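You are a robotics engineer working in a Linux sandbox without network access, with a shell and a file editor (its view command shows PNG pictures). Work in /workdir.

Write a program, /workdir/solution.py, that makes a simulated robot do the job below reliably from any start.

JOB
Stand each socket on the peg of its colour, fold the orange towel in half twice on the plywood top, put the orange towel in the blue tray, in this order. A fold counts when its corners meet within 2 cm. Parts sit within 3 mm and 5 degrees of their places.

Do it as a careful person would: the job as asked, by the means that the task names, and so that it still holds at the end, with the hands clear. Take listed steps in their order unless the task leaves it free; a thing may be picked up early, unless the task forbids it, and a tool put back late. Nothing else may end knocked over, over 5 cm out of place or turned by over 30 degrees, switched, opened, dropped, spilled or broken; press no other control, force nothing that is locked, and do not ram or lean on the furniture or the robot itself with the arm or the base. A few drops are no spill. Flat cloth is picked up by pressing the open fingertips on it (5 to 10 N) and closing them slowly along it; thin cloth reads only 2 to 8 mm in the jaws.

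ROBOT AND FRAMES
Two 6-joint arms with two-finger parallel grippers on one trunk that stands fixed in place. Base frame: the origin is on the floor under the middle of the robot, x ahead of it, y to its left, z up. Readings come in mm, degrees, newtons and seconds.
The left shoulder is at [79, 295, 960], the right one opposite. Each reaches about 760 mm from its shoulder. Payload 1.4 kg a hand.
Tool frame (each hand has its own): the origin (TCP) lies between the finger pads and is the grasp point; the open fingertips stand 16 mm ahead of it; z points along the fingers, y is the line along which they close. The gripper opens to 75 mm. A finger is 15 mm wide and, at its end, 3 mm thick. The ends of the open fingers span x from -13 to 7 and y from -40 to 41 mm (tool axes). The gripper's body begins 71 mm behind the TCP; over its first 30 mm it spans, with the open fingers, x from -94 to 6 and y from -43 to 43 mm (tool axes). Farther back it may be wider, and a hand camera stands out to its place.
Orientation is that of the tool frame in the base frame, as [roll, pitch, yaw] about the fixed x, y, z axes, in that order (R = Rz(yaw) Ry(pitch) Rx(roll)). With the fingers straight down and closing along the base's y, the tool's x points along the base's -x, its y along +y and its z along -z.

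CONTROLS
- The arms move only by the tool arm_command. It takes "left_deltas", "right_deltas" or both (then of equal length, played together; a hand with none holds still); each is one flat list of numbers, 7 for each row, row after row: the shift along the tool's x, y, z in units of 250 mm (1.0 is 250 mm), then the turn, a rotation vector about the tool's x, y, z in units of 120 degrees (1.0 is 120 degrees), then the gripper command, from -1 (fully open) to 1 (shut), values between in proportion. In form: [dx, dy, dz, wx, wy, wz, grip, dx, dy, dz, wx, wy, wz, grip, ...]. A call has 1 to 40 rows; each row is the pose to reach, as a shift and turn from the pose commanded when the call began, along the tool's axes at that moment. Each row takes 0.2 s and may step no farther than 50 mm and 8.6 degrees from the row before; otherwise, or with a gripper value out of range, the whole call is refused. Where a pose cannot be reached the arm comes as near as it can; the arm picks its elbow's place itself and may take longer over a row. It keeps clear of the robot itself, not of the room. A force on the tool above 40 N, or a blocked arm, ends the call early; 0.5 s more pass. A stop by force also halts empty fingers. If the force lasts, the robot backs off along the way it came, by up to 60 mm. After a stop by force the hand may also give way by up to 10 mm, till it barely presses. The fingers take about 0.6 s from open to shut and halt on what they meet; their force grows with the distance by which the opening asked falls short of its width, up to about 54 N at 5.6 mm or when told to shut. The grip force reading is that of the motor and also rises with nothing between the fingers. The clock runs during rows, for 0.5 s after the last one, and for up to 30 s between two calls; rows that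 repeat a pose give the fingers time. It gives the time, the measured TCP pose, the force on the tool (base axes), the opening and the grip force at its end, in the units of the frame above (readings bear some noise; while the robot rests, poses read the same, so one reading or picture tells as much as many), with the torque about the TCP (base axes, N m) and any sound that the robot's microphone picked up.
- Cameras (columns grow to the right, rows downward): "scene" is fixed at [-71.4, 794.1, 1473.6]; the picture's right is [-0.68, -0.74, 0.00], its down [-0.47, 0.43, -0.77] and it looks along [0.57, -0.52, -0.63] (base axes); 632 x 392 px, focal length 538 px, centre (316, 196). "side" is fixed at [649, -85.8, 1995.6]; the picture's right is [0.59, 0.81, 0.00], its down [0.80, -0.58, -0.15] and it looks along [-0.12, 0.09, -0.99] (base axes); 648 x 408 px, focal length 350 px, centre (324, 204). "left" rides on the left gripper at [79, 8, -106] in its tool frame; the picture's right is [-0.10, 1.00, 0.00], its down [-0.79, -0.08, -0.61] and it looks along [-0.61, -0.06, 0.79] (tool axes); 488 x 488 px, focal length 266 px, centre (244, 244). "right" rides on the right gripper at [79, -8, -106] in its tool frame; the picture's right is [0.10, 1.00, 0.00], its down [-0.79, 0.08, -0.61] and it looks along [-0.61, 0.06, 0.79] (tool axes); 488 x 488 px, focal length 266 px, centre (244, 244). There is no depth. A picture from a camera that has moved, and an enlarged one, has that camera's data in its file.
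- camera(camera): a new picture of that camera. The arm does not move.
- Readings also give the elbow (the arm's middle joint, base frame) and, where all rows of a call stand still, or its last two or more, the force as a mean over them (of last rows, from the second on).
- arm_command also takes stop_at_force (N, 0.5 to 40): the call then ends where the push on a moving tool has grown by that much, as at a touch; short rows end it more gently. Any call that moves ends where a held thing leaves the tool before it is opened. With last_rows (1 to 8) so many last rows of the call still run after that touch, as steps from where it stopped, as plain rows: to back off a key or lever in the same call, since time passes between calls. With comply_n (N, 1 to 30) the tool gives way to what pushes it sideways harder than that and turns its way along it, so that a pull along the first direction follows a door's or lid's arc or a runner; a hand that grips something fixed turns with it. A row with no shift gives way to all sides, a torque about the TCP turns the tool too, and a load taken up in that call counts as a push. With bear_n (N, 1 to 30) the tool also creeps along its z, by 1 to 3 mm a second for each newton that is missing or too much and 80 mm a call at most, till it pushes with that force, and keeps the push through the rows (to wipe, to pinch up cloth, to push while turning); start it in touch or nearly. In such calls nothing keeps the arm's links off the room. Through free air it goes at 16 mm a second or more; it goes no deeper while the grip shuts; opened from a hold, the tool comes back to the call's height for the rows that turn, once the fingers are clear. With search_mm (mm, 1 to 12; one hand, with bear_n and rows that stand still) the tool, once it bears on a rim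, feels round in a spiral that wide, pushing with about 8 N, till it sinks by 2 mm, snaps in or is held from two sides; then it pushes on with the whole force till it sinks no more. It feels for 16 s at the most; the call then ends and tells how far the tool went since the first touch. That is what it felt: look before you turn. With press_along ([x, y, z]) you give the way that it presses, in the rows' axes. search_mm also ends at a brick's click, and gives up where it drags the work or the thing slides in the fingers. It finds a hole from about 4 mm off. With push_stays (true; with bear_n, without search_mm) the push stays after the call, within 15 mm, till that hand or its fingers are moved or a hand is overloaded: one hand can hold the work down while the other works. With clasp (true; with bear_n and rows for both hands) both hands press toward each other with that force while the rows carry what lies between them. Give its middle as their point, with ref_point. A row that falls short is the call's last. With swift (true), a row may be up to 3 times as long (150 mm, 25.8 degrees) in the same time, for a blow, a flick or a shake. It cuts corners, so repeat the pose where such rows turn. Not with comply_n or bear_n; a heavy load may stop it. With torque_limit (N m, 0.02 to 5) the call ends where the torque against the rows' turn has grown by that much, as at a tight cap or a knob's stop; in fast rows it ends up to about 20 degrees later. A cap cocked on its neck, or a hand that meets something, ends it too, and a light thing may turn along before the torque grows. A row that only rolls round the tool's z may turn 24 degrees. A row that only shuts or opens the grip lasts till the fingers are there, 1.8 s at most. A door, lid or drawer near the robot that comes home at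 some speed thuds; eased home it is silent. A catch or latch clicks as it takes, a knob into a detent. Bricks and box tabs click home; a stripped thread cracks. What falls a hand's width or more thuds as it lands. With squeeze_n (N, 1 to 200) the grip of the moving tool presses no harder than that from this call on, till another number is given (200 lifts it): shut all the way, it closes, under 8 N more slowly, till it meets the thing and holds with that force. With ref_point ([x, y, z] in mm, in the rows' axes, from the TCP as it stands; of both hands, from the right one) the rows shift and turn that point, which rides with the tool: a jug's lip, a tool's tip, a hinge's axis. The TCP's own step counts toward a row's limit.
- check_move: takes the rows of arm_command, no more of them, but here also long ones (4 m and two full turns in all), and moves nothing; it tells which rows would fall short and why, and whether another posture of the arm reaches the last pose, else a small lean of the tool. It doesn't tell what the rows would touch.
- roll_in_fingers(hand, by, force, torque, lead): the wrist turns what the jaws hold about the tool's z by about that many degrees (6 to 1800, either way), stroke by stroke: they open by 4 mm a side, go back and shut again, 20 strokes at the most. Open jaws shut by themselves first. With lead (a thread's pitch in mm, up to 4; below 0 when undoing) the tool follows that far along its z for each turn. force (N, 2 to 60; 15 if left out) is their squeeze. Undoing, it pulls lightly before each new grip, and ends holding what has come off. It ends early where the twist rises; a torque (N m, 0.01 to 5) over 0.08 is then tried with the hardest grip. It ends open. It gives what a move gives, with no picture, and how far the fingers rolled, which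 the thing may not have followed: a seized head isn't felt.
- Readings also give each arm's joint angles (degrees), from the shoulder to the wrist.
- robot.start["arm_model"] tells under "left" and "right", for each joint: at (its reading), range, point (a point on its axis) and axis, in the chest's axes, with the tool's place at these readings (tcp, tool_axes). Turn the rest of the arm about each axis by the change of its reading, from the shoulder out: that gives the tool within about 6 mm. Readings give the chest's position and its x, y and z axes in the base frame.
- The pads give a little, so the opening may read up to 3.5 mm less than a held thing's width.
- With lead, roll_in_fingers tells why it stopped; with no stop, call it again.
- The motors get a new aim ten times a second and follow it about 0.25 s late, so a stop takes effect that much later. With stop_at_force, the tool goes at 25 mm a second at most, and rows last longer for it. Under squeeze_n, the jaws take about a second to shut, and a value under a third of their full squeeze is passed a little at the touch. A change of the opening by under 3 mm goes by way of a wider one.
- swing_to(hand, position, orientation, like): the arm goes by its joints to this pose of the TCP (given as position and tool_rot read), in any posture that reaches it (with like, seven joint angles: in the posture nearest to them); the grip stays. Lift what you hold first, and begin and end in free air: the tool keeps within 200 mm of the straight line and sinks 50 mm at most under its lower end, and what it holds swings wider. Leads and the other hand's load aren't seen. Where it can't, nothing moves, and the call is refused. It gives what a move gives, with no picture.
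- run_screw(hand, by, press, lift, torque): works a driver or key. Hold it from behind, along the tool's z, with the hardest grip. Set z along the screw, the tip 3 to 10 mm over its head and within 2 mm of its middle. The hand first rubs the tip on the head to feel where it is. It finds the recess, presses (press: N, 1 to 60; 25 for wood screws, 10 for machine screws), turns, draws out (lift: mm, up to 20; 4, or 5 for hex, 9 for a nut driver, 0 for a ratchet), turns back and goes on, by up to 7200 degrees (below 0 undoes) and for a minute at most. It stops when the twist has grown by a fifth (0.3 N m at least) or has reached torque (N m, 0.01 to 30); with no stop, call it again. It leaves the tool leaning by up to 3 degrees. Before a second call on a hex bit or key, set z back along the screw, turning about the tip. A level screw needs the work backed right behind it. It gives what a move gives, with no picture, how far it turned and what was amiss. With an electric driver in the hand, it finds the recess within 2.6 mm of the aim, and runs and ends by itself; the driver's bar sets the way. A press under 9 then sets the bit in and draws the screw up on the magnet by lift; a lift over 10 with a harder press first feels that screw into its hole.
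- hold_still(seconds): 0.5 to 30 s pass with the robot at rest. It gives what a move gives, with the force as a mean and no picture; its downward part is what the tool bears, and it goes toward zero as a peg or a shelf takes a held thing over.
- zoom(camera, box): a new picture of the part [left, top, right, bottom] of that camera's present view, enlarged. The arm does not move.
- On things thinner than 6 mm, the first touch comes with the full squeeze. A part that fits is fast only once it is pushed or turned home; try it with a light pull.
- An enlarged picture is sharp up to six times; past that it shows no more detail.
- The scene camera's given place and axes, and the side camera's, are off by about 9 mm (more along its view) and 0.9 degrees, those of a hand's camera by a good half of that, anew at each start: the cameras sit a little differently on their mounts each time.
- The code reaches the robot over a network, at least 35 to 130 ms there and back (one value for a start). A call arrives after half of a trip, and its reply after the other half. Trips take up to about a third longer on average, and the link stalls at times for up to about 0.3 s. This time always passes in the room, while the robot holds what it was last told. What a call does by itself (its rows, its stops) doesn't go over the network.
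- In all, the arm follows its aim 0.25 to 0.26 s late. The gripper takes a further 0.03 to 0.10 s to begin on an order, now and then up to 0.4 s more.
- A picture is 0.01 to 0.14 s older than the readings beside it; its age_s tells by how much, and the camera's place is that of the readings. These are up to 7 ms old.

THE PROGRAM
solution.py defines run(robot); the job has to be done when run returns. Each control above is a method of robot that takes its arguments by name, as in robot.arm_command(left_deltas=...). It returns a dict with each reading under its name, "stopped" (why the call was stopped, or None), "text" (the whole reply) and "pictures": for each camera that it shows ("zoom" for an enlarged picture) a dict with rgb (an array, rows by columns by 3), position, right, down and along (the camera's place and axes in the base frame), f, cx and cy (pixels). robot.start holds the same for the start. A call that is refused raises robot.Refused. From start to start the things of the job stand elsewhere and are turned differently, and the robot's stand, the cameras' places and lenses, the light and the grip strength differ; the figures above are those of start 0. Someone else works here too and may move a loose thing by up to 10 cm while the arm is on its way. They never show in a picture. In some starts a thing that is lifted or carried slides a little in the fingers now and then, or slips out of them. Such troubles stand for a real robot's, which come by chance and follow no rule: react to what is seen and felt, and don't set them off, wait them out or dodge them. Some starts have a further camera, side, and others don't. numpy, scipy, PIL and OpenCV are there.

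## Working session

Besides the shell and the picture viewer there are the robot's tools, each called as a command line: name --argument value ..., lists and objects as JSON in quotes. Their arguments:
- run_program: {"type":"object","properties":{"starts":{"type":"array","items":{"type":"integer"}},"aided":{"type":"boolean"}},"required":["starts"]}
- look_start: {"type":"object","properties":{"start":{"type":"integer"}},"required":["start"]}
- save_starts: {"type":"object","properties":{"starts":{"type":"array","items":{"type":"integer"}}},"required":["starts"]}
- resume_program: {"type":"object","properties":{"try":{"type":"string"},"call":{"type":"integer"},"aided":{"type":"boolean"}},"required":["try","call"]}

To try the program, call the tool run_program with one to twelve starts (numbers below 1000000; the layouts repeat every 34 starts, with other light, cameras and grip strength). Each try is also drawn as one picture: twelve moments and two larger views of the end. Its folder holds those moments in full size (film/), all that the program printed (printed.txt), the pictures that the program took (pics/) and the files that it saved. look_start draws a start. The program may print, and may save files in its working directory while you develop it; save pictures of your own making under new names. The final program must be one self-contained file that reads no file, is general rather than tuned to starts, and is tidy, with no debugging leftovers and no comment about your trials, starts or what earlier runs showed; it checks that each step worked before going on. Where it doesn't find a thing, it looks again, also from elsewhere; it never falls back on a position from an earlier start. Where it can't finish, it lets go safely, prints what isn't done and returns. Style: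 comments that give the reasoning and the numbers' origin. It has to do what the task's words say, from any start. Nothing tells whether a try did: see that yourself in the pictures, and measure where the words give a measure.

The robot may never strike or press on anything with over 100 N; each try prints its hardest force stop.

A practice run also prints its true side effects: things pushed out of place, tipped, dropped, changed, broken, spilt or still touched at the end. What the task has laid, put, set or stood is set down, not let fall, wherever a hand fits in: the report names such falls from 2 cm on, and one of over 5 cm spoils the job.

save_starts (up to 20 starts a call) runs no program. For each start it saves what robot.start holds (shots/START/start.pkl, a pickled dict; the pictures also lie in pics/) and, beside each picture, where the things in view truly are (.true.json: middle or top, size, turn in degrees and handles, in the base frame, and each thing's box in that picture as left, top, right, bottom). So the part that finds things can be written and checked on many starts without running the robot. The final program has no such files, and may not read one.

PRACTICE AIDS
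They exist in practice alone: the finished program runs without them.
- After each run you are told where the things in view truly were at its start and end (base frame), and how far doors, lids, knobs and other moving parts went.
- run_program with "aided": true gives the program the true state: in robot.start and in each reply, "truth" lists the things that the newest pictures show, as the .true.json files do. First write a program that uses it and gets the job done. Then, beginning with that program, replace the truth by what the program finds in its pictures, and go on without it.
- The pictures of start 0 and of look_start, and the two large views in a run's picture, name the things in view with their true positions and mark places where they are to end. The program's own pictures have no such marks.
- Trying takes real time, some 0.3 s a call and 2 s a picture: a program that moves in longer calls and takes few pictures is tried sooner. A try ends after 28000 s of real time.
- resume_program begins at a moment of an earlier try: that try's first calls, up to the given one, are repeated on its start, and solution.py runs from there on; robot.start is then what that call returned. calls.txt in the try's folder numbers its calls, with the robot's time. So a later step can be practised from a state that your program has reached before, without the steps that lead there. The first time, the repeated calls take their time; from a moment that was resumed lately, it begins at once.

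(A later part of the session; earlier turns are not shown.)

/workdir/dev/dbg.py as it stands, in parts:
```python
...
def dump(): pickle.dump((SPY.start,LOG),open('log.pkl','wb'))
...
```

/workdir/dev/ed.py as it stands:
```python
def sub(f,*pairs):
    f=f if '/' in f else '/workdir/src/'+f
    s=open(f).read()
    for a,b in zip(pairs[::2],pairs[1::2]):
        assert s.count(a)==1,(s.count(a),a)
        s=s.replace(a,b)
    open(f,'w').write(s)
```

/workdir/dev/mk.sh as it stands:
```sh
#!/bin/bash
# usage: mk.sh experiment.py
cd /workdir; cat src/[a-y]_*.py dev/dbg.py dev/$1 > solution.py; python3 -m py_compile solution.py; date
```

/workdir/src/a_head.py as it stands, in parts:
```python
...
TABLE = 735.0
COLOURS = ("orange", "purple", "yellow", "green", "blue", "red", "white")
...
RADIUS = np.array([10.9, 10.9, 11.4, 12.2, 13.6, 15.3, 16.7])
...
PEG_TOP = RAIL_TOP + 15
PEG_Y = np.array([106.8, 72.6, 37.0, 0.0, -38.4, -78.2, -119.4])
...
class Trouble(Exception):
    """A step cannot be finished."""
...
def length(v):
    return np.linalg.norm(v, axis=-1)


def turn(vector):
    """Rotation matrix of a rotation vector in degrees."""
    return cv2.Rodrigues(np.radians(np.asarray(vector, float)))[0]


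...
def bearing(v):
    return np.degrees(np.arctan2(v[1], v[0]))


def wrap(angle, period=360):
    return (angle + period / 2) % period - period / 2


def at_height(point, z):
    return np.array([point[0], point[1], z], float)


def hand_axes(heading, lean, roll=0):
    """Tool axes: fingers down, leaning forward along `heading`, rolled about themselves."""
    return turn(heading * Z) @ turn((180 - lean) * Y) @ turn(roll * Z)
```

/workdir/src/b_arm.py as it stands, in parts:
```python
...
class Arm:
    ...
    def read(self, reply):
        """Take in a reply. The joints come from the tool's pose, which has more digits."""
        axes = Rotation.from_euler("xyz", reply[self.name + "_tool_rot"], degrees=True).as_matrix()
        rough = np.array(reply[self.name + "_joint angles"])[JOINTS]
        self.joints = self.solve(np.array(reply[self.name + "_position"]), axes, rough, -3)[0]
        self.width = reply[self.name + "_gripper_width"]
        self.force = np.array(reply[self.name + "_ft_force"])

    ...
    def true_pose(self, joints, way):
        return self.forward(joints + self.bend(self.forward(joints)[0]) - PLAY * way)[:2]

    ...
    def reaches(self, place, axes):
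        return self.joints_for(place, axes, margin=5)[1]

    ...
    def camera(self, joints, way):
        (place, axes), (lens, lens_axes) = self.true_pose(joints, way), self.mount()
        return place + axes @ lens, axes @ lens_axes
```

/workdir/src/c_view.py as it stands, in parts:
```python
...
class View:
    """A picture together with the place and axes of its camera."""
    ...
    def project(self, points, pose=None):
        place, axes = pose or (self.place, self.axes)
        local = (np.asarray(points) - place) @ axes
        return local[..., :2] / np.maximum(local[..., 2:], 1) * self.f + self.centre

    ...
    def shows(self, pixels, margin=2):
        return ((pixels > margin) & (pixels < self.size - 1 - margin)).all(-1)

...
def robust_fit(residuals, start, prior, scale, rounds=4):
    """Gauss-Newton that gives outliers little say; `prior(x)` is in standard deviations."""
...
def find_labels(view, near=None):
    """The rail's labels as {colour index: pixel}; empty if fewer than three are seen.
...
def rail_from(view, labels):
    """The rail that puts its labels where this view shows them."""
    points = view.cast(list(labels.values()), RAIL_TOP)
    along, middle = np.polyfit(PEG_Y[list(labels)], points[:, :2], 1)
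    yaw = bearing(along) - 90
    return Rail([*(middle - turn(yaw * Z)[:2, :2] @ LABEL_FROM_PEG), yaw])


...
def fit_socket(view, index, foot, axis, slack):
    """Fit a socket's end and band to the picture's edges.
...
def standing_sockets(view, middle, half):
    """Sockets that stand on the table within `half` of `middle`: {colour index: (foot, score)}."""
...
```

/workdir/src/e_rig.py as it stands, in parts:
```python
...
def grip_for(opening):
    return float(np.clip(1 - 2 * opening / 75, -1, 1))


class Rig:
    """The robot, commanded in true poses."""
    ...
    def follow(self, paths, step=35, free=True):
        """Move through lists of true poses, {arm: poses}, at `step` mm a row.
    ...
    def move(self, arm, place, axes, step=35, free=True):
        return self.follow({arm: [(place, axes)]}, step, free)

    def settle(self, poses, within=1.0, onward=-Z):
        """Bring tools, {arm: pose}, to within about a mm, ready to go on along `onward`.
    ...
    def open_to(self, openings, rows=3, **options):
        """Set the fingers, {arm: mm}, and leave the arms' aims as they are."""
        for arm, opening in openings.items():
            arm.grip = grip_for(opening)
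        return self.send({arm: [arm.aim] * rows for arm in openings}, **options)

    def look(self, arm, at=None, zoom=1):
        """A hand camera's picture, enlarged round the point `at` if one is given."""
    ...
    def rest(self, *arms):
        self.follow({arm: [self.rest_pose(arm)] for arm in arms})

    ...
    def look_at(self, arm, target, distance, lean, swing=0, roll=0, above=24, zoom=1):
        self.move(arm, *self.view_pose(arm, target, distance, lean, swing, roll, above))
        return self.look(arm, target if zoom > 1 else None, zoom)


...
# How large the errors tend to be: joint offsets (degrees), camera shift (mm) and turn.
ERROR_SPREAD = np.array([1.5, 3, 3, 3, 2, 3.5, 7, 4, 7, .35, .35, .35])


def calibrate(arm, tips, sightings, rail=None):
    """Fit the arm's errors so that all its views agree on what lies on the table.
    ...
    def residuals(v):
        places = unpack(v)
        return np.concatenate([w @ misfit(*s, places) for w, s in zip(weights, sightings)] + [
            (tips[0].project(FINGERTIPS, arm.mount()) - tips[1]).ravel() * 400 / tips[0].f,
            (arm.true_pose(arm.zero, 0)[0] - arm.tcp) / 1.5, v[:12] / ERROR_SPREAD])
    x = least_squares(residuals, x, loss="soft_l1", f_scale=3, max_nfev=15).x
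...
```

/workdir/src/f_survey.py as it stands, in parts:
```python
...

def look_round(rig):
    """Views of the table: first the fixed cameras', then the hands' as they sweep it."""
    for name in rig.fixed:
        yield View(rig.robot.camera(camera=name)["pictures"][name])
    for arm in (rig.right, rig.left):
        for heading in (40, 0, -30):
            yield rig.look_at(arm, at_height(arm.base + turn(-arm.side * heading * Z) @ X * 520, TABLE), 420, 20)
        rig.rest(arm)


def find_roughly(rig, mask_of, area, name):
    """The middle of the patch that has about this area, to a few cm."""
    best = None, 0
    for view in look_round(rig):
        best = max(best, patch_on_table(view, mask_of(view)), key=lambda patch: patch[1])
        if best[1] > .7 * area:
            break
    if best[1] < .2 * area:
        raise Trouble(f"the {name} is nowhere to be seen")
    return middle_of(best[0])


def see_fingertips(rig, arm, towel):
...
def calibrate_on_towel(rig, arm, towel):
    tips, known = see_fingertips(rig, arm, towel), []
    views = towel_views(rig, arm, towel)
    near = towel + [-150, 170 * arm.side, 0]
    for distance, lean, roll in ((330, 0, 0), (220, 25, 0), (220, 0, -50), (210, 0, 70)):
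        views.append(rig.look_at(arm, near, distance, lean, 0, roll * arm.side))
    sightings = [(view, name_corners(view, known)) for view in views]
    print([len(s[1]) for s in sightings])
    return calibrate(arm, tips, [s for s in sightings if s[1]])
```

```bash
cd /workdir && cat > /tmp/ed1.py <<'E'
exec(open('/workdir/dev/ed.py').read())
sub('e_rig.py','''ERROR_SPREAD = np.array([1.5, 3, 3, 3, 2, 3.5, 7, 4, 7, .35, .35, .35])
''','''# The tool's place is far less off than its direction, so the first three joints largely
# make up for the wrist's offsets: COUPLING is that share, and their spread is the rest.
ERROR_SPREAD = np.array([.35, .45, .45, 2.5, 1.5, 3.5, 7, 4, 7, .35, .35, .35])
COUPLING = np.zeros((12, 12))
COUPLING[:3, 3:5] = [[-.2, .5], [.72, 0], [-.77, -.1]]
''','''            (arm.true_pose(arm.zero, 0)[0] - arm.tcp) / 1.5, v[:12] / ERROR_SPREAD])''','''            (v[:12] - COUPLING @ v[:12]) / ERROR_SPREAD])''')
sub('f_survey.py','''def look_round(rig):
    """Views of the table: first the fixed cameras', then the hands' as they sweep it."""
    for name in rig.fixed:
        yield View(rig.robot.camera(camera=name)["pictures"][name])
    for arm in (rig.right, rig.left):
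        for heading in (40, 0, -30):
            yield rig.look_at(arm, at_height(arm.base + turn(-arm.side * heading * Z) @ X * 520, TABLE), 420, 20)
        rig.rest(arm)
''','''def look_round(rig, arm):
    """Views of the table: first the fixed cameras', then this hand's as it sweeps it."""
    for name in rig.fixed:
        yield View(rig.robot.camera(camera=name)["pictures"][name])
    for reach in (480, 560, 380):
        for heading in (0, 35, -30):
            target = at_height(arm.base + reach * turn(-arm.side * heading * Z) @ X, TABLE)
            yield rig.look_at(arm, target, 400, 20)
''','def find_roughly(rig, mask_of','def find_roughly(rig, arm, mask_of','in look_round(rig):','in look_round(rig, arm):',
'''    print([len(s[1]) for s in sightings])
''','')
E
python3 /tmp/ed1.py; cat >> src/f_survey.py <<'E'
def find_rail(rig, arm):
    for view in look_round(rig, arm):
        labels = find_labels(view)
        if labels:
            view = rig.look_at(arm, rail_from(view, labels).labels[3], 340, 15)
            labels = find_labels(view)
        if len(labels) >= 5:
            return rail_from(view, labels)
    raise Trouble("the peg rail is nowhere to be seen")


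def calibrate_on_rail(rig, arm, towel):
    """Calibrate the arm that sets the sockets on the rail's labels. Gives the rail."""
    tips, rail, sightings = see_fingertips(rig, arm, towel), find_rail(rig, arm), []
    for label, distance, lean, swing, roll, above in (
            (3, 340, 15, 0, 0, 24), (3, 270, 10, 0, 45, 24), (3, 270, 10, 0, -45, 24),
            (1, 210, 25, -25, 0, 24), (5, 210, 25, 25, 0, 24), (5, 330, 25, 25, 0, 12),
            (1, 330, 25, -25, 0, 12)):
        view = rig.look_at(arm, rail.labels[label], distance, lean, swing, roll, above)
        sightings.append((view, {("label", k): pixel for k, pixel in find_labels(view).items()}))
    rail, _, misfit = calibrate(arm, tips, [s for s in sightings if s[1]], rail)
    note('rail', [len(s[1]) for s in sightings], rail.pose - TRAIL, arm.errors, misfit)  #D
    return rail


E
cat > src/h_sockets.py <<'E'
# ---------------------------------------------------------------- sockets

GRIP_HEIGHT = 33


def anchor(view, rail):
    """Correct a view's camera by the labels that it shows. Tells whether there were any."""
    labels = find_labels(view, rail)
    if labels:
        def pose(v):
            place, axes = view.arm.camera(view.joints + v[:6], view.way)
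            return place + v[6:], axes

        def misfit(v):
            return (view.project(rail.labels[list(labels)], pose(v)) - list(labels.values())).ravel()
        fit = np.zeros(9)
        for scale in (5, .6):
            fit = robust_fit(misfit, fit, lambda v: v / np.repeat([.15, .7], [6, 3]), scale, 3)
        view.place, view.axes = pose(fit)
    return bool(labels)


class Sockets:
    def __init__(self, rig, arm, rail):
        self.rig, self.arm, self.rail = rig, arm, rail
        self.feet = {}

    def survey(self):
        found = {}
        for side in (-90, 170):
            middle = at_height(self.rail.pegs[3] + self.rail.axes @ [-120, side, 0], TABLE)
            view = self.rig.look_at(self.arm, middle, 340, 15)
            for index, (foot, score) in standing_sockets(view, middle, (150, 190)).items():
                if score > found.get(index, 0):
                    self.feet[index], found[index] = foot, score
        note('survey', {k: ((p - tsock(k))[:2].round().tolist(), round(float(found[k]), 1)) for k, p in self.feet.items() if k in found})  #D

    def grasp_axes(self, index):
        arm, foot, peg = self.arm, self.feet[index], self.rail.pegs[index]

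        def room(axes):
            fingers = foot + np.outer([1, -1], axes[:, 1]) * (RADIUS[index] + 10)
            return min([12] + [length((fingers - other)[:, :2]).min() - RADIUS[k]
                               for k, other in self.feet.items() if k != index])
        for lean in (25, 30, 20, 35, 15, 40):
            options = [hand_axes(bearing(foot - arm.base) + swing, lean) for swing in (0, 20, -20, 40, -40)]
            options = [axes for axes in options if arm.reaches(foot + GRIP_HEIGHT * Z, axes)]
            if options and arm.reaches(peg + GRIP_HEIGHT * Z, hand_axes(bearing(peg - arm.base), lean)):
                return max(options, key=room)
        raise Trouble(f"the {COLOURS[index]} socket is out of reach")

    def see_standing(self, index):
        guess = self.feet[index]
        view = self.rig.look(self.arm, guess + 22 * Z, 2.2)
        found = standing_sockets(view, guess, (18, 18))
        if index not in found:
            return None
        foot, _, agree = fit_socket(view, index, found[index][0], Z, [3, 3, .5, .5, .5, .01])
        note('  see', foot - tsock(index), round(agree, 2))  #D
        return foot if agree > .4 else None

    def pick(self, index):
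        rig, arm = self.rig, self.arm
        axes = self.grasp_axes(index)
        arm.grip = grip_for(2 * RADIUS[index] + 12)
        rig.move(arm, self.feet[index] + 70 * Z, axes)
        foot = self.see_standing(index)
        if foot is None:
            return None
        self.feet[index] = foot
        place = foot + GRIP_HEIGHT * Z + 1.5 * axes[:, 0]
        rig.settle({arm: (place + 26 * Z, axes)}, 1.5)
        rig.move(arm, place, axes, 9)
        rig.open_to({arm: 0}, 2, squeeze_n=40)
        view = rig.look(arm, foot + 22 * Z, 3)
        foot, axis, agree = fit_socket(view, index, foot, Z, [3, 3, .5, 2, 2, .01])
        place, axes = arm.pose()
        note('  held', arm.width, axes.T @ (foot - place), axis * 57, round(agree, 2))  #D
        return axes.T @ (foot - place), axes.T @ axis

    def set_down(self, index, hold):
        rig, arm, peg = self.rig, self.arm, self.rail.pegs[index]
        start, axes = arm.pose()
        turned = turn(wrap(bearing(peg - arm.base) - bearing(axes[:, 2])) * Z) @ axes
        hover = at_height(peg, PEG_TOP + 6)
        rig.follow({arm: [(start + 12 * Z, axes), (start + 58 * Z, axes),
                          (at_height(peg, TABLE + 58) - turned @ hold[0], turned),
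                          (hover - turned @ hold[0], turned)]}, 25)
        if arm.width < 10:
            return False
        rig.settle({arm: (hover - turned @ hold[0], turned)})
        place, axes = arm.pose()
        view = rig.look(arm, place + axes @ (hold[0] + 22 * hold[1]), 3)
        foot, axis, agree = fit_socket(view, index, place + axes @ hold[0], axes @ hold[1], [1, 1, .5, 2, 2, .01])
        wide = rig.look(arm)
        local = view.axes.T @ (foot - view.place)
        anchored = anchor(wide, self.rail)
        seen = wide.place + wide.axes @ local
        note('  hover', axes.T @ (foot - place) - hold[0], axis * 57, round(agree, 2), anchored, seen - foot, seen - hover)  #D
        place = place + hover - seen
        if length((hover - seen)[:2]) > .6:
            rig.settle({arm: (place, axes)}, .6)
        goal = place + peg - hover
        rig.move(arm, goal - 2 * Z, axes, 4, False)
        note('  down', arm.pose()[0] - goal, arm.force)  #D
        rig.look(arm, peg + 22 * Z, 2)  #D
        rig.open_to({arm: 2 * RADIUS[index] + 6}, 2)
        rig.move(arm, goal + 45 * Z, axes, 15)
        self.feet[index] = peg
        rig.look(arm, peg + 22 * Z, 2)  #D
        note('  true', tsock(index) - [*TRAIL[:2], 0] - PEG_Y[index] * Y)  #D
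        return True

    def run(self):
        self.survey()
        for index in range(7):
            for _ in range(3):
                note(COLOURS[index])  #D
                hold = self.pick(index) if index in self.feet else None
                if hold and self.set_down(index, hold):
                    break
                self.survey()


E
cat >> dev/dbg.py <<'E'
def note(*a): print(SPY.n,*[round(float(x),2) if isinstance(x,(float,np.floating)) else x for x in a])
def tsock(k):
    t=SPY.tr.get(COLOURS[k]+' banded socket'); return np.array(t['centre'])-19*Z if t else np.zeros(3)
_spy=spy
def spy(robot):
    global TRAIL
    s=_spy(robot); t=s.tr.get('plywood top'); TRAIL=np.array([t['top'][0]-26,t['top'][1]+342,0]) if t else np.zeros(3)
    return s
E
cat > dev/e8.py <<'E'
def run(robot):
    rig=Rig(spy(robot))
    try:
        rig.rest(*rig.arms)
        towel=find_roughly(rig,rig.left,cloth_mask,117000,'towel')
        rail=calibrate_on_rail(rig,rig.left,towel)
        Sockets(rig,rig.left,rail).run()
        rig.rest(rig.left)
    finally: dump()
E
dev/mk.sh e8.py
```

```text
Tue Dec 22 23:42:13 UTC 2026
```

run_program --starts '[6,11,9,13,17]' --aided true

```text
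start 6: the program ran to its end; ended at 196 s after 176 calls; force stops 0; side effects: none; picture: runs/010_start6/film.png
truly, at the start (base frame, mm): orange banded socket middle [476.0, 207.0, 754.0], turned 57.0 degrees; purple banded socket middle [467.0, 310.0, 754.0], turned -86.0 degrees; yellow banded socket middle [485.0, 260.0, 754.0], turned 163.0 degrees; green banded socket middle [551.0, 442.0, 754.0], turned 42.0 degrees; blue banded socket middle [402.0, 256.0, 754.0], turned -127.0 degrees; red banded socket middle [530.0, 131.0, 754.0], turned 172.0 degrees; white banded socket middle [433.0, 120.0, 754.0], turned 86.0 degrees; orange towel middle [580.0, -85.0, 736.0], its own corners [[400.0, 79.0, 736.0], [445.0, -288.0, 736.0], [760.0, -250.0, 736.0], [714.0, 118.0, 736.0]], 99% lying open; plywood top top [630.0, -70.0, 735.0], turned -90.0 degrees; blue tray top [539.0, -454.0, 739.0], turned -90.0 degrees
truly, at the end (base frame, mm): orange banded socket middle [604.0, 379.0, 766.0], turned 80.0 degrees; purple banded socket middle [604.0, 344.0, 766.0], turned -83.0 degrees; yellow banded socket middle [604.0, 309.0, 766.0], turned 177.0 degrees; green banded socket middle [605.0, 272.0, 766.0], turned 24.0 degrees; blue banded socket middle [402.0, 256.0, 754.0], turned -127.0 degrees; red banded socket middle [604.0, 194.0, 766.0], turned -176.0 degrees; white banded socket middle [604.0, 152.0, 766.0], turned 91.0 degrees; orange towel middle [580.0, -85.0, 736.0], its own corners [[400.0, 79.0, 736.0], [445.0, -288.0, 736.0], [760.0, -250.0, 736.0], [714.0, 118.0, 736.0]], 99% lying open; plywood top top [630.0, -70.0, 735.0], turned -90.0 degrees; blue tray top [539.0, -454.0, 739.0], turned -90.0 degrees; blue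 tray middle [539.0, -454.0, 750.0], turned -90.0 degrees
22 rail [6, 7, 6, 6, 7, 5, 3] [ 2.5 -4.8 -0.4] [-0.3 -0.6  0.7 -1.  -1.   4.8 -6.   1.9  3.5  0.1  0.3 -0.1] 0.72
26 survey {6: ([2.0, -3.0], 0.8), 5: ([3.0, -3.0], 0.7), 0: ([2.0, -3.0], 0.9), 2: ([-0.0, -5.0], 1.0), 1: ([2.0, -3.0], 1.0), 3: ([2.0, -5.0], 0.8)}
26 orange
28   see [ 1.8 -4.  -0.2] 1.0
33   held 20.2 [11.5  0.1 28.7] [-0.   0.1 57. ] 0.91
40   hover [ 0.1 -0.1 -0. ] [-0.   0.2 57. ] 0.8 True [ 0.1 -1.7  0.4] [ 0.1 -2.1 -0.5]
45   down [-0.8 -0.5  0.6] [-0.1  0.4 -0.2]
49   true [  0.    0.2 747. ]
49 purple
51   see [ 0.9 -3.4  1.1] 0.98
56   held 21.1 [10.4  0.1 31.5] [-0.2  0.1 57. ] 0.89
63   hover [-0.1 -0.1  0.2] [-0.3  0.3 57. ] 0.76 True [ 0.2 -0.8  0.6] [ 0.3 -1.4  1.7]
68   down [-1.5 -0.7  0.8] [ 0.1 -0.4  1.2]
72   true [  0.   -0.6 747. ]
72 yellow
74   see [ 1.9 -4.4  0.6] 1.0
79   held 21.8 [13.9 -0.  29.5] [ 0.1  0.2 57. ] 0.98
86   hover [0. 0. 0.] [ 0.6  0.2 57. ] 0.97 True [-0.2 -0.4  0.4] [-3.3 -1.4 -4.5]
91   down [-0.1 -0.1 12.1] [-1.5 -0.6  7. ]
95   true [  0.   0. 747.]
95 green
97   see [ 3.4 -5.1  0.9] 1.0
102   held 23.5 [13.3  0.1 29.2] [-0.  -0.1 57. ] 0.97
109   hover [-0.1  0.   0. ] [ 0.1 -0.1 57. ] 0.98 True [-0.5 -0.4  0. ] [-2.  -0.3 -0. ]
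114   down [-0.4  0.1 -0.4] [-1.9  1.1  2.5]
118   true [  1.   0. 747.]
118 blue
122 survey {6: ([2.0, -5.0], 0.7), 5: ([3.0, -6.0], 0.6), 0: ([17.0, -8.0], 0.9), 2: ([17.0, -2.0], 0.9), 1: ([18.0, 0.0], 1.0), 3: ([16.0, -3.0], 1.0)}
122 blue
126 survey {6: ([2.0, -4.0], 0.7), 5: ([4.0, -4.0], 0.6), 0: ([15.0, -7.0], 0.9), 2: ([16.0, -2.0], 0.9), 1: ([17.0, 0.0], 1.0), 3: ([13.0, -13.0], 1.0)}
126 blue
130 survey {6: ([2.0, -5.0], 0.7), 5: ([3.0, -4.0], 0.7), 0: ([16.0, -9.0], 0.9), 2: ([16.0, -2.0], 0.9), 1: ([16.0, 1.0], 0.9), 3: ([13.0, -14.0], 1.0)}
130 red
132   see [ 2.2 -3.9  0.4] 1.0
136   held 29.9 [10.7 -0.1 29.3] [ 0.1  0.2 57. ] 0.97
143   hover [-0.  -0.  -0.1] [-0.2  0.5 57. ] 0.95 True [-0.9  0.1 -0.1] [-1.6 -0.8  1.2]
147   down [0.  0.5 1.4] [ 1.5  0.7 -0.8]
151   true [  1.    0.2 747. ]
151 white
153   see [ 2.3 -4.8  0.9] 0.98
159   held 31.7 [11.7  0.1 30.2] [ 0.  -0.6 57. ] 0.88
166   hover [ 0.2 -0.   0.2] [-0.1 -0.7 57. ] 0.7 False [ 0.  0. -0.] [ 2.1 -1.2  4.1]
171   down [1.1 0.2 0.6] [ 0.4  1.  -0.8]
175   true [  0.   -0.6 747. ]

start 11: the program ran to its end; ended at 216 s after 205 calls; force stops 0; side effects: none; picture: runs/010_start11/film.png
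truly, at the start (base frame, mm): orange banded socket middle [264.0, 437.0, 754.0], turned -132.0 degrees; purple banded socket middle [367.0, 566.0, 754.0], turned 80.0 degrees; yellow banded socket middle [350.0, 451.0, 754.0], turned -91.0 degrees; green banded socket middle [311.0, 475.0, 754.0], turned 173.0 degrees; blue banded socket middle [291.0, 226.0, 754.0], turned 66.0 degrees; red banded socket middle [343.0, 384.0, 754.0], turned 127.0 degrees; white banded socket middle [350.0, 245.0, 754.0], turned 53.0 degrees; orange towel middle [430.0, 15.0, 736.0], its own corners [[250.0, 179.0, 736.0], [295.0, -188.0, 736.0], [610.0, -150.0, 736.0], [564.0, 217.0, 736.0]], 99% lying open; plywood top top [480.0, 30.0, 735.0], turned -90.0 degrees; blue tray top [409.0, -361.0, 739.0], turned -92.0 degrees; socket set leaflet middle [624.0, 443.0, 868.0], turned -91.0 degrees; blue tray middle [409.0, -361.0, 750.0], turned -92.0 degrees
truly, at the end (base frame, mm): orange banded socket middle [264.0, 437.0, 754.0], turned -132.0 degrees; purple banded socket middle [455.0, 444.0, 766.0], turned 58.0 degrees; yellow banded socket middle [455.0, 409.0, 766.0], turned -103.0 degrees; green banded socket middle [455.0, 371.0, 766.0], turned 147.0 degrees; blue banded socket middle [291.0, 226.0, 754.0], turned 66.0 degrees; red banded socket middle [454.0, 295.0, 766.0], turned 110.0 degrees; white banded socket middle [454.0, 252.0, 766.0], turned 57.0 degrees; orange towel middle [430.0, 15.0, 736.0], its own corners [[250.0, 179.0, 736.0], [295.0, -188.0, 736.0], [610.0, -150.0, 736.0], [564.0, 217.0, 736.0]], 99% lying open; plywood top top [480.0, 30.0, 735.0], turned -90.0 degrees; blue tray top [409.0, -361.0, 739.0], turned -92.0 degrees; blue tray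 middle [409.0, -361.0, 750.0], turned -92.0 degrees; socket set leaflet middle [624.0, 443.0, 868.0], turned -91.0 degrees
4: ([-8.0, 2.0], 0.5), 6: ([-7.0, 2.0], 0.7), 5: ([-8.0, 4.0], 0.9), 0: ([-9.0, 3.0], 1.0), 2: ([-8.0, 4.0], 1.0), 3: ([-10.0, 6.0], 0.9), 1: ([-9.0, 7.0], 0.9)}
55 orange
57   see [-9.7  4.9  1. ] 0.98
64   held 0.0 [29.3  2.6 61.5] [ 0.7  0.1 57. ] 1.0
69 survey {4: ([-6.0, 2.0], 0.4), 6: ([-7.0, 3.0], 0.7), 5: ([-8.0, 4.0], 0.9), 0: ([-9.0, 3.0], 1.0), 2: ([-9.0, 5.0], 1.0), 3: ([-9.0, 6.0], 0.8), 1: ([-9.0, 7.0], 0.8)}
69 purple
71   see [-11.3   5.6   0.9] 0.98
77   held 20.7 [11.9  0.3 30.3] [ 0. -1. 57.] 0.82
84   hover [ 0.2 -0.2 -0.1] [ 0.  -0.3 57. ] 0.82 True [-0.3 -0.2  0.4] [-0.1 -0.1  0. ]
85   down [-1.2 -0.8  0. ] [0.1 0.7 1.2]
89   true [  1.   -0.6 747. ]
89 yellow
91   see [-9.7  5.4  1. ] 1.0
96   held 21.8 [13.1  0.1 29.7] [ 0.6  0.  57. ] 0.98
100   hover [-0.2 -0.   0.2] [ 0.4 -0.1 57. ] 0.91 True [-0.3 -0.1  0.8] [-0.5 -0.2 -0.1]
101   down [-0.6 -0.1 -0.5] [-2.1 -0.2  3.2]
105   true [  1.   0. 747.]
105 green
107   see [-10.3   5.3   0.9] 0.98
113   held 23.3 [ 8.5  0.1 29.5] [ 0.5 -0.  57. ] 0.86
118   hover [ 0.  -0.  -0.2] [ 0.3 -0.  57. ] 0.94 True [-0.2  0.2  1. ] [-0.4  0.   0.4]
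119   down [-0.7 -0.6 -0.1] [-0.4  0.   2.7]
123   true [  1.  -1. 747.]
123 blue
125   see [-8.8  2.3  1.3] 1.0
132   held 0.0 [31.6 -1.5 59.2] [ 0.7  0.1 57. ] 1.0
137 survey {4: ([-6.0, 2.0], 0.5), 6: ([-7.0, 2.0], 0.8), 5: ([-8.0, 4.0], 0.9), 0: ([-9.0, 3.0], 1.0), 2: ([5.0, 10.0], 1.0), 3: ([2.0, 3.0], 1.0), 1: ([2.0, 6.0], 1.0)}
137 blue
139   see [-9.1  2.4  1. ] 1.0
146   held 0.0 [28.2 -1.  59. ] [ 0.7  0.1 57. ] 1.0
151 survey {4: ([-6.0, 2.0], 0.4), 6: ([-7.0, 3.0], 0.8), 5: ([-8.0, 4.0], 0.9), 0: ([-9.0, 3.0], 1.0), 2: ([4.0, 6.0], 0.9), 3: ([3.0, 3.0], 1.0), 1: ([3.0, 7.0], 1.0)}
151 blue
153   see [-8.8  2.4  1.1] 1.0
160   held 0.7 [28.7 -2.2 58. ] [ 0.7  0.1 57. ] 1.0
165 survey {4: ([-8.0, 2.0], 0.5), 6: ([-7.0, 2.0], 0.8), 5: ([-8.0, 4.0], 0.9), 0: ([-9.0, 2.0], 1.0), 2: ([5.0, 9.0], 1.0), 3: ([3.0, 3.0], 1.0), 1: ([2.0, 8.0], 1.0)}
165 red
167   see [-9.6  4.9  0.7] 1.0
171   held 28.9 [11.2 -0.  29. ] [ 0.4 -0.1 57. ] 0.91
177   hover [-0.1 -0.   0.1] [ 0.4 -0.2 57. ] 0.92 True [0.1 0.8 0.6] [-0.3  0.4  0. ]
178   down [-0.7 -0.2 -0.1] [0.1 0.3 0.5]
182   true [  0.    0.2 747. ]
182 white
184   see [-8.4  2.8  0.7] 1.0
188   held 32.2 [13.9 -0.  29.7] [ 0.7 -0.1 57. ] 0.92
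195   hover [-0.  -0.   0.1] [ 0.7  0.1 57. ] 0.86 False [0. 0. 0.] [0.7 0.7 0.9]
200   down [-0.5 -1.5 -1.4] [-2.2  1.3  2.4]
204   true [  0.   -0.6 747. ]

start 9: the program ran to its end; ended at 229 s after 194 calls; force stops 0; side effects: none; picture: runs/010_start9/film.png
truly, at the start (base frame, mm): orange banded socket middle [365.0, 467.0, 754.0], turned 93.0 degrees; purple banded socket middle [314.0, 493.0, 754.0], turned -8.0 degrees; yellow banded socket middle [301.0, 263.0, 754.0], turned 93.0 degrees; green banded socket middle [419.0, 459.0, 754.0], turned 21.0 degrees; blue banded socket middle [416.0, 274.0, 754.0], turned 31.0 degrees; red banded socket middle [313.0, 361.0, 754.0], turned 26.0 degrees; white banded socket middle [350.0, 581.0, 754.0], turned -56.0 degrees; orange towel middle [480.0, 65.0, 736.0], its own corners [[300.0, 229.0, 736.0], [345.0, -138.0, 736.0], [660.0, -100.0, 736.0], [614.0, 267.0, 736.0]], 99% lying open; plywood top top [530.0, 80.0, 735.0], turned -90.0 degrees; blue tray top [501.0, -339.0, 739.0], turned -64.0 degrees; socket set leaflet middle [684.0, 485.0, 868.0], turned -90.0 degrees
truly, at the end (base frame, mm): orange banded socket middle [504.0, 530.0, 766.0], turned 92.0 degrees; purple banded socket middle [505.0, 495.0, 766.0], turned -21.0 degrees; yellow banded socket middle [301.0, 263.0, 754.0], turned 93.0 degrees; green banded socket middle [505.0, 422.0, 766.0], turned 14.0 degrees; blue banded socket middle [504.0, 384.0, 766.0], turned 48.0 degrees; red banded socket middle [505.0, 344.0, 766.0], turned 17.0 degrees; white banded socket middle [350.0, 581.0, 754.0], turned -56.0 degrees; orange towel middle [480.0, 65.0, 736.0], its own corners [[300.0, 229.0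, 736.0], [345.0, -138.0, 736.0], [660.0, -100.0, 736.0], [614.0, 267.0, 736.0]], 99% lying open; plywood top top [530.0, 80.0, 735.0], turned -90.0 degrees; blue tray top [501.0, -339.0, 739.0], turned -64.0 degrees; blue tray middle [501.0, -339.0, 750.0], turned -64.0 degrees
: ([1.0, 4.0], 0.9), 1: ([1.0, 4.0], 1.0)}
27 orange
29   see [0.2 4.3 0.7] 1.0
33   held 20.5 [10.2  0.1 30.5] [ 0.3  0.6 57. ] 0.95
40   hover [-0. -0. -0.] [ 0.1  0.6 57. ] 0.89 True [ 0.5 -1.3  0.4] [ 1.5 -1.5 -1. ]
45   down [-1.   0.1  0.9] [-3.1 -0.9  0.5]
49   true [  0.    0.2 747. ]
49 purple
51   see [2.4 5.1 0.8] 0.76
57   held 21.1 [12.6  0.2 29.1] [ 0.6 -0.1 57. ] 0.86
61   hover [ 0.1  0.1 -0.5] [ 0.2 -0.4 57. ] 0.94 True [ 0.2 -0.6  0.7] [-0.2 -0.5  1.4]
62   down [-0.9  0.9 -0.1] [-1.   0.   3.2]
66   true [  1.    0.4 747. ]
66 yellow
68   see [0.6 2.5 0.8] 0.88
75   held 0.0 [25.9  0.  53.9] [ 1.1  0.1 57. ] 0.88
80 survey {2: ([-1.0, 4.0], 0.6), 4: ([-1.0, 3.0], 0.7), 5: ([-1.0, 3.0], 0.7), 3: ([1.0, 3.0], 1.0), 0: ([13.0, 5.0], 1.0), 1: ([14.0, 3.0], 1.0)}
80 yellow
82   see [-0.   2.5  0.8] 0.92
89   held 0.0 [25.6 -0.2 55.5] [ 1.1 -0.  57. ] 0.95
94 survey {2: ([-1.0, 4.0], 0.6), 4: ([-1.0, 3.0], 0.8), 5: ([0.0, 3.0], 0.7), 3: ([0.0, 3.0], 1.0), 0: ([13.0, 6.0], 1.0), 1: ([13.0, 3.0], 1.0)}
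94 yellow
96   see [-0.3  2.7  0.7] 0.91
103   held 0.0 [24.9 -0.3 55.8] [ 1.1  0.  57. ] 0.91
108 survey {2: ([-1.0, 3.0], 0.7), 4: ([0.0, 3.0], 0.8), 5: ([0.0, 3.0], 0.7), 3: ([1.0, 2.0], 1.0), 0: ([13.0, 5.0], 1.0), 1: ([13.0, 3.0], 1.0)}
108 green
110   see [-0.8  3.6  0.2] 1.0
115   held 22.9 [12.   0.  31.5] [ 0.1  0.7 57. ] 0.89
122   hover [-0.  0.  0.] [-0.2  0.2 57. ] 0.91 True [-0.8 -0.3  0.5] [ 2.2 -0.8  3.8]
127   down [-1.  -0.3 -0.4] [0.1 0.6 0.7]
131   true [  1.   0. 747.]
131 blue
133   see [-0.3  2.2  0.3] 0.98
140   held 25.5 [15.4  0.3 31.6] [ 0.7  0.1 57. ] 0.88
147   hover [-0.1 -0.1  0.1] [ 0.2  0.5 57. ] 0.88 True [-0.3 -0.   1. ] [2.  1.5 4.8]
152   down [-0.5  0.2 -0.2] [-1.   0.2  1.8]
156   true [  1.    0.4 747. ]
156 red
158   see [0.6 3.1 1.4] 1.0
165   held 29.9 [10.9  0.  30. ] [ 0.6  0.3 57. ] 0.97
172   hover [-0.1 -0.   0. ] [ 0.6  0.4 57. ] 0.98 True [-0.4  0.4  0.8] [-0.6  0.3  1.2]
177   down [-0.4 -0.4 -0.8] [-1.7  1.1  2.8]
181   true [  1.    0.2 747. ]
181 white
185 survey {2: ([-1.0, 4.0], 0.6), 4: ([13.0, 6.0], 0.5), 5: ([13.0, 2.0], 1.0), 3: ([13.0, -0.0], 1.0), 0: ([13.0, 5.0], 1.0), 1: ([13.0, 3.0], 1.0)}
185 white
189 survey {2: ([-1.0, 3.0], 0.6), 5: ([12.0, 3.0], 1.0), 3: ([12.0, -0.0], 1.0), 0: ([13.0, 7.0], 1.0), 1: ([13.0, 4.0], 1.0)}
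189 white
193 survey {2: ([-1.0, 4.0], 0.5), 4: ([15.0, 8.0], 0.5), 5: ([14.0, 3.0], 1.0), 3: ([12.0, -0.0], 1.0), 0: ([12.0, 5.0], 1.0), 1: ([12.0, 3.0], 1.0)}

start 13: the program ran to its end; ended at 218 s after 184 calls; force stops 0; side effects: none; picture: runs/010_start13/film.png
truly, at the start (base frame, mm): orange banded socket middle [316.0, 132.0, 754.0], turned -158.0 degrees; purple banded socket middle [464.0, 455.0, 754.0], turned -102.0 degrees; yellow banded socket middle [396.0, 67.0, 754.0], turned 172.0 degrees; green banded socket middle [347.0, 277.0, 754.0], turned -147.0 degrees; blue banded socket middle [299.0, 283.0, 754.0], turned 110.0 degrees; red banded socket middle [345.0, 206.0, 754.0], turned -124.0 degrees; white banded socket middle [416.0, 125.0, 754.0], turned 115.0 degrees; orange towel middle [480.0, -135.0, 736.0], its own corners [[300.0, 29.0, 736.0], [344.0, -338.0, 736.0], [660.0, -300.0, 736.0], [614.0, 67.0, 736.0]], 99% lying open; plywood top top [530.0, -120.0, 735.0], turned -90.0 degrees; blue tray top [463.0, -527.0, 739.0], turned -103.0 degrees
truly, at the end (base frame, mm): orange banded socket middle [503.0, 328.0, 766.0], turned -119.0 degrees; purple banded socket middle [549.0, 293.0, 745.0], turned -94.0 degrees; yellow banded socket middle [504.0, 259.0, 766.0], turned -156.0 degrees; green banded socket middle [504.0, 222.0, 766.0], turned -153.0 degrees; blue banded socket middle [299.0, 283.0, 754.0], turned 110.0 degrees; red banded socket middle [559.0, 117.0, 754.0], turned -88.0 degrees; white banded socket middle [505.0, 103.0, 766.0], turned 117.0 degrees; orange towel middle [480.0, -135.0, 736.0], its own corners [[300.0, 29.0, 736.0], [344.0, -338.0, 736.0], [660.0, -300.0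, 736.0], [614.0, 67.0, 736.0]], 99% lying open; plywood top top [530.0, -120.0, 735.0], turned -90.0 degrees; blue tray top [463.0, -527.0, 739.0], turned -103.0 degrees; blue tray middle [463.0, -527.0, 750.0], turned -103.0 degrees; socket set leaflet middle [677.0, 285.0, 868.0], turned -90.0 degrees
29 rail [6, 6, 7, 7, 6, 7, 5] [-17.1   5.2   0.4] [ -1.1   0.3   0.4   4.   -0.6   0.3   7.    1.7 -14.   -0.1  -0.   -0.1] 0.71
33 survey {2: ([-15.0, 2.0], 1.0), 6: ([-14.0, 2.0], 0.5), 0: ([-16.0, 2.0], 0.9), 5: ([-19.0, 4.0], 0.5), 3: ([-18.0, 3.0], 0.9), 1: ([-20.0, 5.0], 0.7)}
33 orange
35   see [-16.1   0.3   0.9] 0.97
41   held 20.8 [12.  -0.2 28.8] [ 0.5 -0.2 57. ] 0.92
48   hover [ 0.3 -0.  -0.4] [-0.1  0.4 57. ] 0.86 True [ 1.3 -1.4  1.3] [ 3.3 -2.2  2.5]
53   down [-1.6 -0.2 -1.1] [-1.4 -0.6  3. ]
57   true [ -1.   -0.8 747. ]
57 purple
59   see [-23.5   5.7   0.4] 0.98
66   held 21.1 [13.7  0.5 29.9] [ 0.  -0.7 57. ] 0.83
72   hover [-0.1  0.   0.3] [-0.1 -0.6 57. ] 0.8 True [ 0.5 -0.6  1.1] [ 1.1 -1.   1.6]
74   down [ 7.9 -0.2 14. ] [-1.7  0.3  7.4]
78   true [ 45.   -1.6 726. ]
78 yellow
80   see [-14.7   2.2   0.5] 0.92
87   held 21.4 [14.1  0.  29.9] [ 0.7 -0.6 57. ] 0.89
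94   hover [ 0.4 -0.1 -1. ] [-0.3  0.2 57. ] 0.98 True [ 0.3 -1.   1.1] [ 4.3 -1.   2.2]
98   down [-0.3  0.5  2.7] [ 1.  -0.7  0.6]
102   true [  0.   0. 747.]
102 green
104   see [-17.1   3.2   0.9] 0.79
108   held 22.8 [15.   0.2 28.5] [ 0.2 -0.4 57. ] 0.74
115   hover [ 0.2 -0.  -0.3] [ 0.1 -0.3 57. ] 0.91 True [-0.  -0.6  1.2] [ 1.5 -0.6  2.7]
120   down [-1.1  0.3 -0.4] [-2.   0.3  4.1]
124   true [  0.   0. 747.]
124 blue
128 survey {2: ([-6.0, 2.0], 0.9), 6: ([-13.0, 1.0], 0.6), 0: ([-6.0, 5.0], 1.0), 5: ([-19.0, 5.0], 0.5), 3: ([-5.0, 0.0], 1.0)}
128 blue
132 survey {2: ([-6.0, 1.0], 1.0), 6: ([-15.0, 1.0], 0.7), 0: ([-7.0, 5.0], 1.0), 5: ([-19.0, 4.0], 0.5), 3: ([-5.0, -1.0], 1.0)}
132 blue
136 survey {2: ([-6.0, 2.0], 1.0), 6: ([-14.0, 2.0], 0.7), 0: ([-7.0, 6.0], 1.0), 5: ([-18.0, 5.0], 0.5), 3: ([-6.0, 0.0], 1.0)}
136 red
138   see [-18.1   2.1   1.4] 1.0
145   held 29.0 [11.2  0.  29.1] [ 0.2 -0.3 57. ] 0.94
152   hover [ 0.3  0.1 -0.2] [-0.3 -0.3 57. ] 0.86 True [-1.4  0.8 -0.6] [ 1.5  0.9 -0.1]
155   down [ 5.7 -2.  13.1] [-0.2  0.9  5. ]
159   true [ 55.  -26.8 735. ]
159 white
161   see [-15.5   2.7   1.1] 0.86
167   held 31.4 [11.4 -0.  28.3] [ 0.6 -0.1 57. ] 0.91
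174   hover [-0.1 -0.1  0.4] [ 0.4 -0.2 57. ] 0.88 False [0. 0. 0.] [ 1.7  0.  -1.1]
179   down [ 0.2 -0.8  7.4] [ 0.5  0.7 -0.4]
183   true [  1.    0.4 747. ]

start 17: the program ran to its end; ended at 191 s after 171 calls; force stops 0; side effects: none; picture: runs/010_start17/film.png
truly, at the start (base frame, mm): orange banded socket middle [473.0, 525.0, 754.0], turned -108.0 degrees; purple banded socket middle [368.0, 272.0, 754.0], turned 28.0 degrees; yellow banded socket middle [446.0, 249.0, 754.0], turned 142.0 degrees; green banded socket middle [361.0, 319.0, 754.0], turned 26.0 degrees; blue banded socket middle [385.0, 456.0, 754.0], turned 117.0 degrees; red banded socket middle [515.0, 585.0, 754.0], turned 56.0 degrees; white banded socket middle [426.0, 384.0, 754.0], turned 0.0 degrees; orange towel middle [530.0, 15.0, 736.0], its own corners [[350.0, 179.0, 736.0], [395.0, -188.0, 736.0], [710.0, -150.0, 736.0], [664.0, 217.0, 736.0]], 99% lying open; plywood top top [580.0, 30.0, 735.0], turned -90.0 degrees; blue tray top [595.0, -376.0, 739.0], turned -99.0 degrees
truly, at the end (base frame, mm): orange banded socket middle [554.0, 479.0, 766.0], turned -118.0 degrees; purple banded socket middle [368.0, 272.0, 754.0], turned 28.0 degrees; yellow banded socket middle [553.0, 409.0, 766.0], turned 168.0 degrees; green banded socket middle [554.0, 372.0, 766.0], turned 54.0 degrees; blue banded socket middle [554.0, 334.0, 766.0], turned 110.0 degrees; red banded socket middle [554.0, 295.0, 766.0], turned 26.0 degrees; white banded socket middle [554.0, 253.0, 766.0], turned -18.0 degrees; orange towel middle [530.0, 15.0, 736.0], its own corners [[350.0, 179.0, 736.0], [395.0, -188.0, 736.0], [710.0, -150.0, 736.0], [664.0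, 217.0, 736.0]], 99% lying open; plywood top top [580.0, 30.0, 735.0], turned -90.0 degrees; blue tray top [595.0, -376.0, 739.0], turned -99.0 degrees; blue tray middle [595.0, -376.0, 750.0], turned -99.0 degrees
23 rail [7, 7, 7, 7, 7, 7, 5] [0.7 0.3 0.1] [ 0.  -0.1 -0.  -0.   0.1  0.2  0.9  4.9  2.5 -0.1 -0.3 -0.1] 0.39
27 survey {2: ([-0.0, 1.0], 1.0), 3: ([1.0, 1.0], 0.8), 6: ([-1.0, 1.0], 1.0), 4: ([-1.0, 1.0], 1.0), 0: ([0.0, 1.0], 1.0), 5: ([0.0, 2.0], 0.8)}
27 orange
29   see [0.8 0.8 0.5] 1.0
35   held 20.5 [11.4  0.2 28.5] [ 0.5 -0.1 57. ] 0.95
42   hover [ 0.  0. -0.] [ 0.2 -0.2 57. ] 0.94 True [-0.4 -0.4 -0.2] [ 0.4 -0.3  0.5]
43   down [ 0.6  0.2 12. ] [-2.5 -0.5  4.2]
47   true [  0.    0.2 747. ]
47 purple
51 survey {2: ([1.0, -1.0], 1.0), 3: ([1.0, 0.0], 0.7), 6: ([-0.0, 0.0], 1.0), 4: ([-0.0, 0.0], 1.0), 0: ([13.0, 0.0], 1.0), 5: ([1.0, 1.0], 0.8)}
51 purple
55 survey {2: ([1.0, 0.0], 1.0), 3: ([1.0, 1.0], 0.7), 6: ([1.0, 0.0], 1.0), 4: ([-0.0, 0.0], 1.0), 0: ([13.0, 0.0], 1.0), 5: ([1.0, 1.0], 0.9)}
55 purple
59 survey {2: ([1.0, -1.0], 1.0), 3: ([1.0, 0.0], 0.7), 6: ([1.0, -1.0], 0.9), 4: ([-0.0, -1.0], 1.0), 0: ([12.0, 2.0], 1.0), 5: ([1.0, 1.0], 0.8)}
59 yellow
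61   see [ 0.6 -0.5  0.2] 0.98
67   held 21.4 [ 9.4  0.  29.9] [ 0.6 -0.3 57. ] 0.86
74   hover [ 0. -0. -0.] [ 0.4 -0.2 57. ] 0.86 True [-0.2  0.   0.3] [ 2.9 -0.2  4.2]
79   down [-0.2 -0.9 -0.5] [0.1 0.5 1.1]
83   true [  0.  -1. 747.]
83 green
85   see [0.5 0.6 1. ] 1.0
91   held 23.6 [11.4  0.  28.9] [ 0.3  0.  57. ] 0.98
98   hover [-0. -0.  0.] [ 0.3  0.1 57. ] 0.98 True [-0.6  0.1  0.3] [-0.8 -0.1 -2.1]
103   down [-1.3 -0.9 -0.3] [-0.8  0.3  1.5]
107   true [  0.  -1. 747.]
107 blue
109   see [1.1 1.5 1.4] 1.0
114   held 26.7 [12.   0.4 29.2] [ 0.4 -0.2 57. ] 0.97
120   hover [-0. -0. -0.] [ 0.3 -0.4 57. ] 0.98 True [-0.5  0.5  0.7] [-0.4  0.4  1.2]
121   down [-0.5 -0.   0.2] [0.5 1.2 2. ]
125   true [  1.    0.4 747. ]
125 red
127   see [0.3 0.  1. ] 1.0
132   held 30.1 [11.   0.2 29. ] [ 0.3 -0.3 57. ] 0.95
139   hover [ 0.   0.  -0.1] [ 0.1 -0.3 57. ] 0.98 True [-0.3  0.8  0.3] [-0.6  1.   2.1]
144   down [-0.9 -0.2 -0.1] [ 0.1 -0.1  0.5]
148   true [  1.   -0.8 747. ]
148 white
150   see [1.4 0.5 1. ] 1.0
154   held 32.5 [11.3  0.1 29. ] [ 0.5  0.1 57. ] 0.94
161   hover [-0.1 -0.   0.1] [ 0.4 -0.3 57. ] 0.89 False [ 0. -0.  0.] [ 1.1 -0.4  1.5]
166   down [-1.7 -1.3  0.2] [ 1.2  1.1 -0.1]
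170   true [  0.    0.4 747. ]
```

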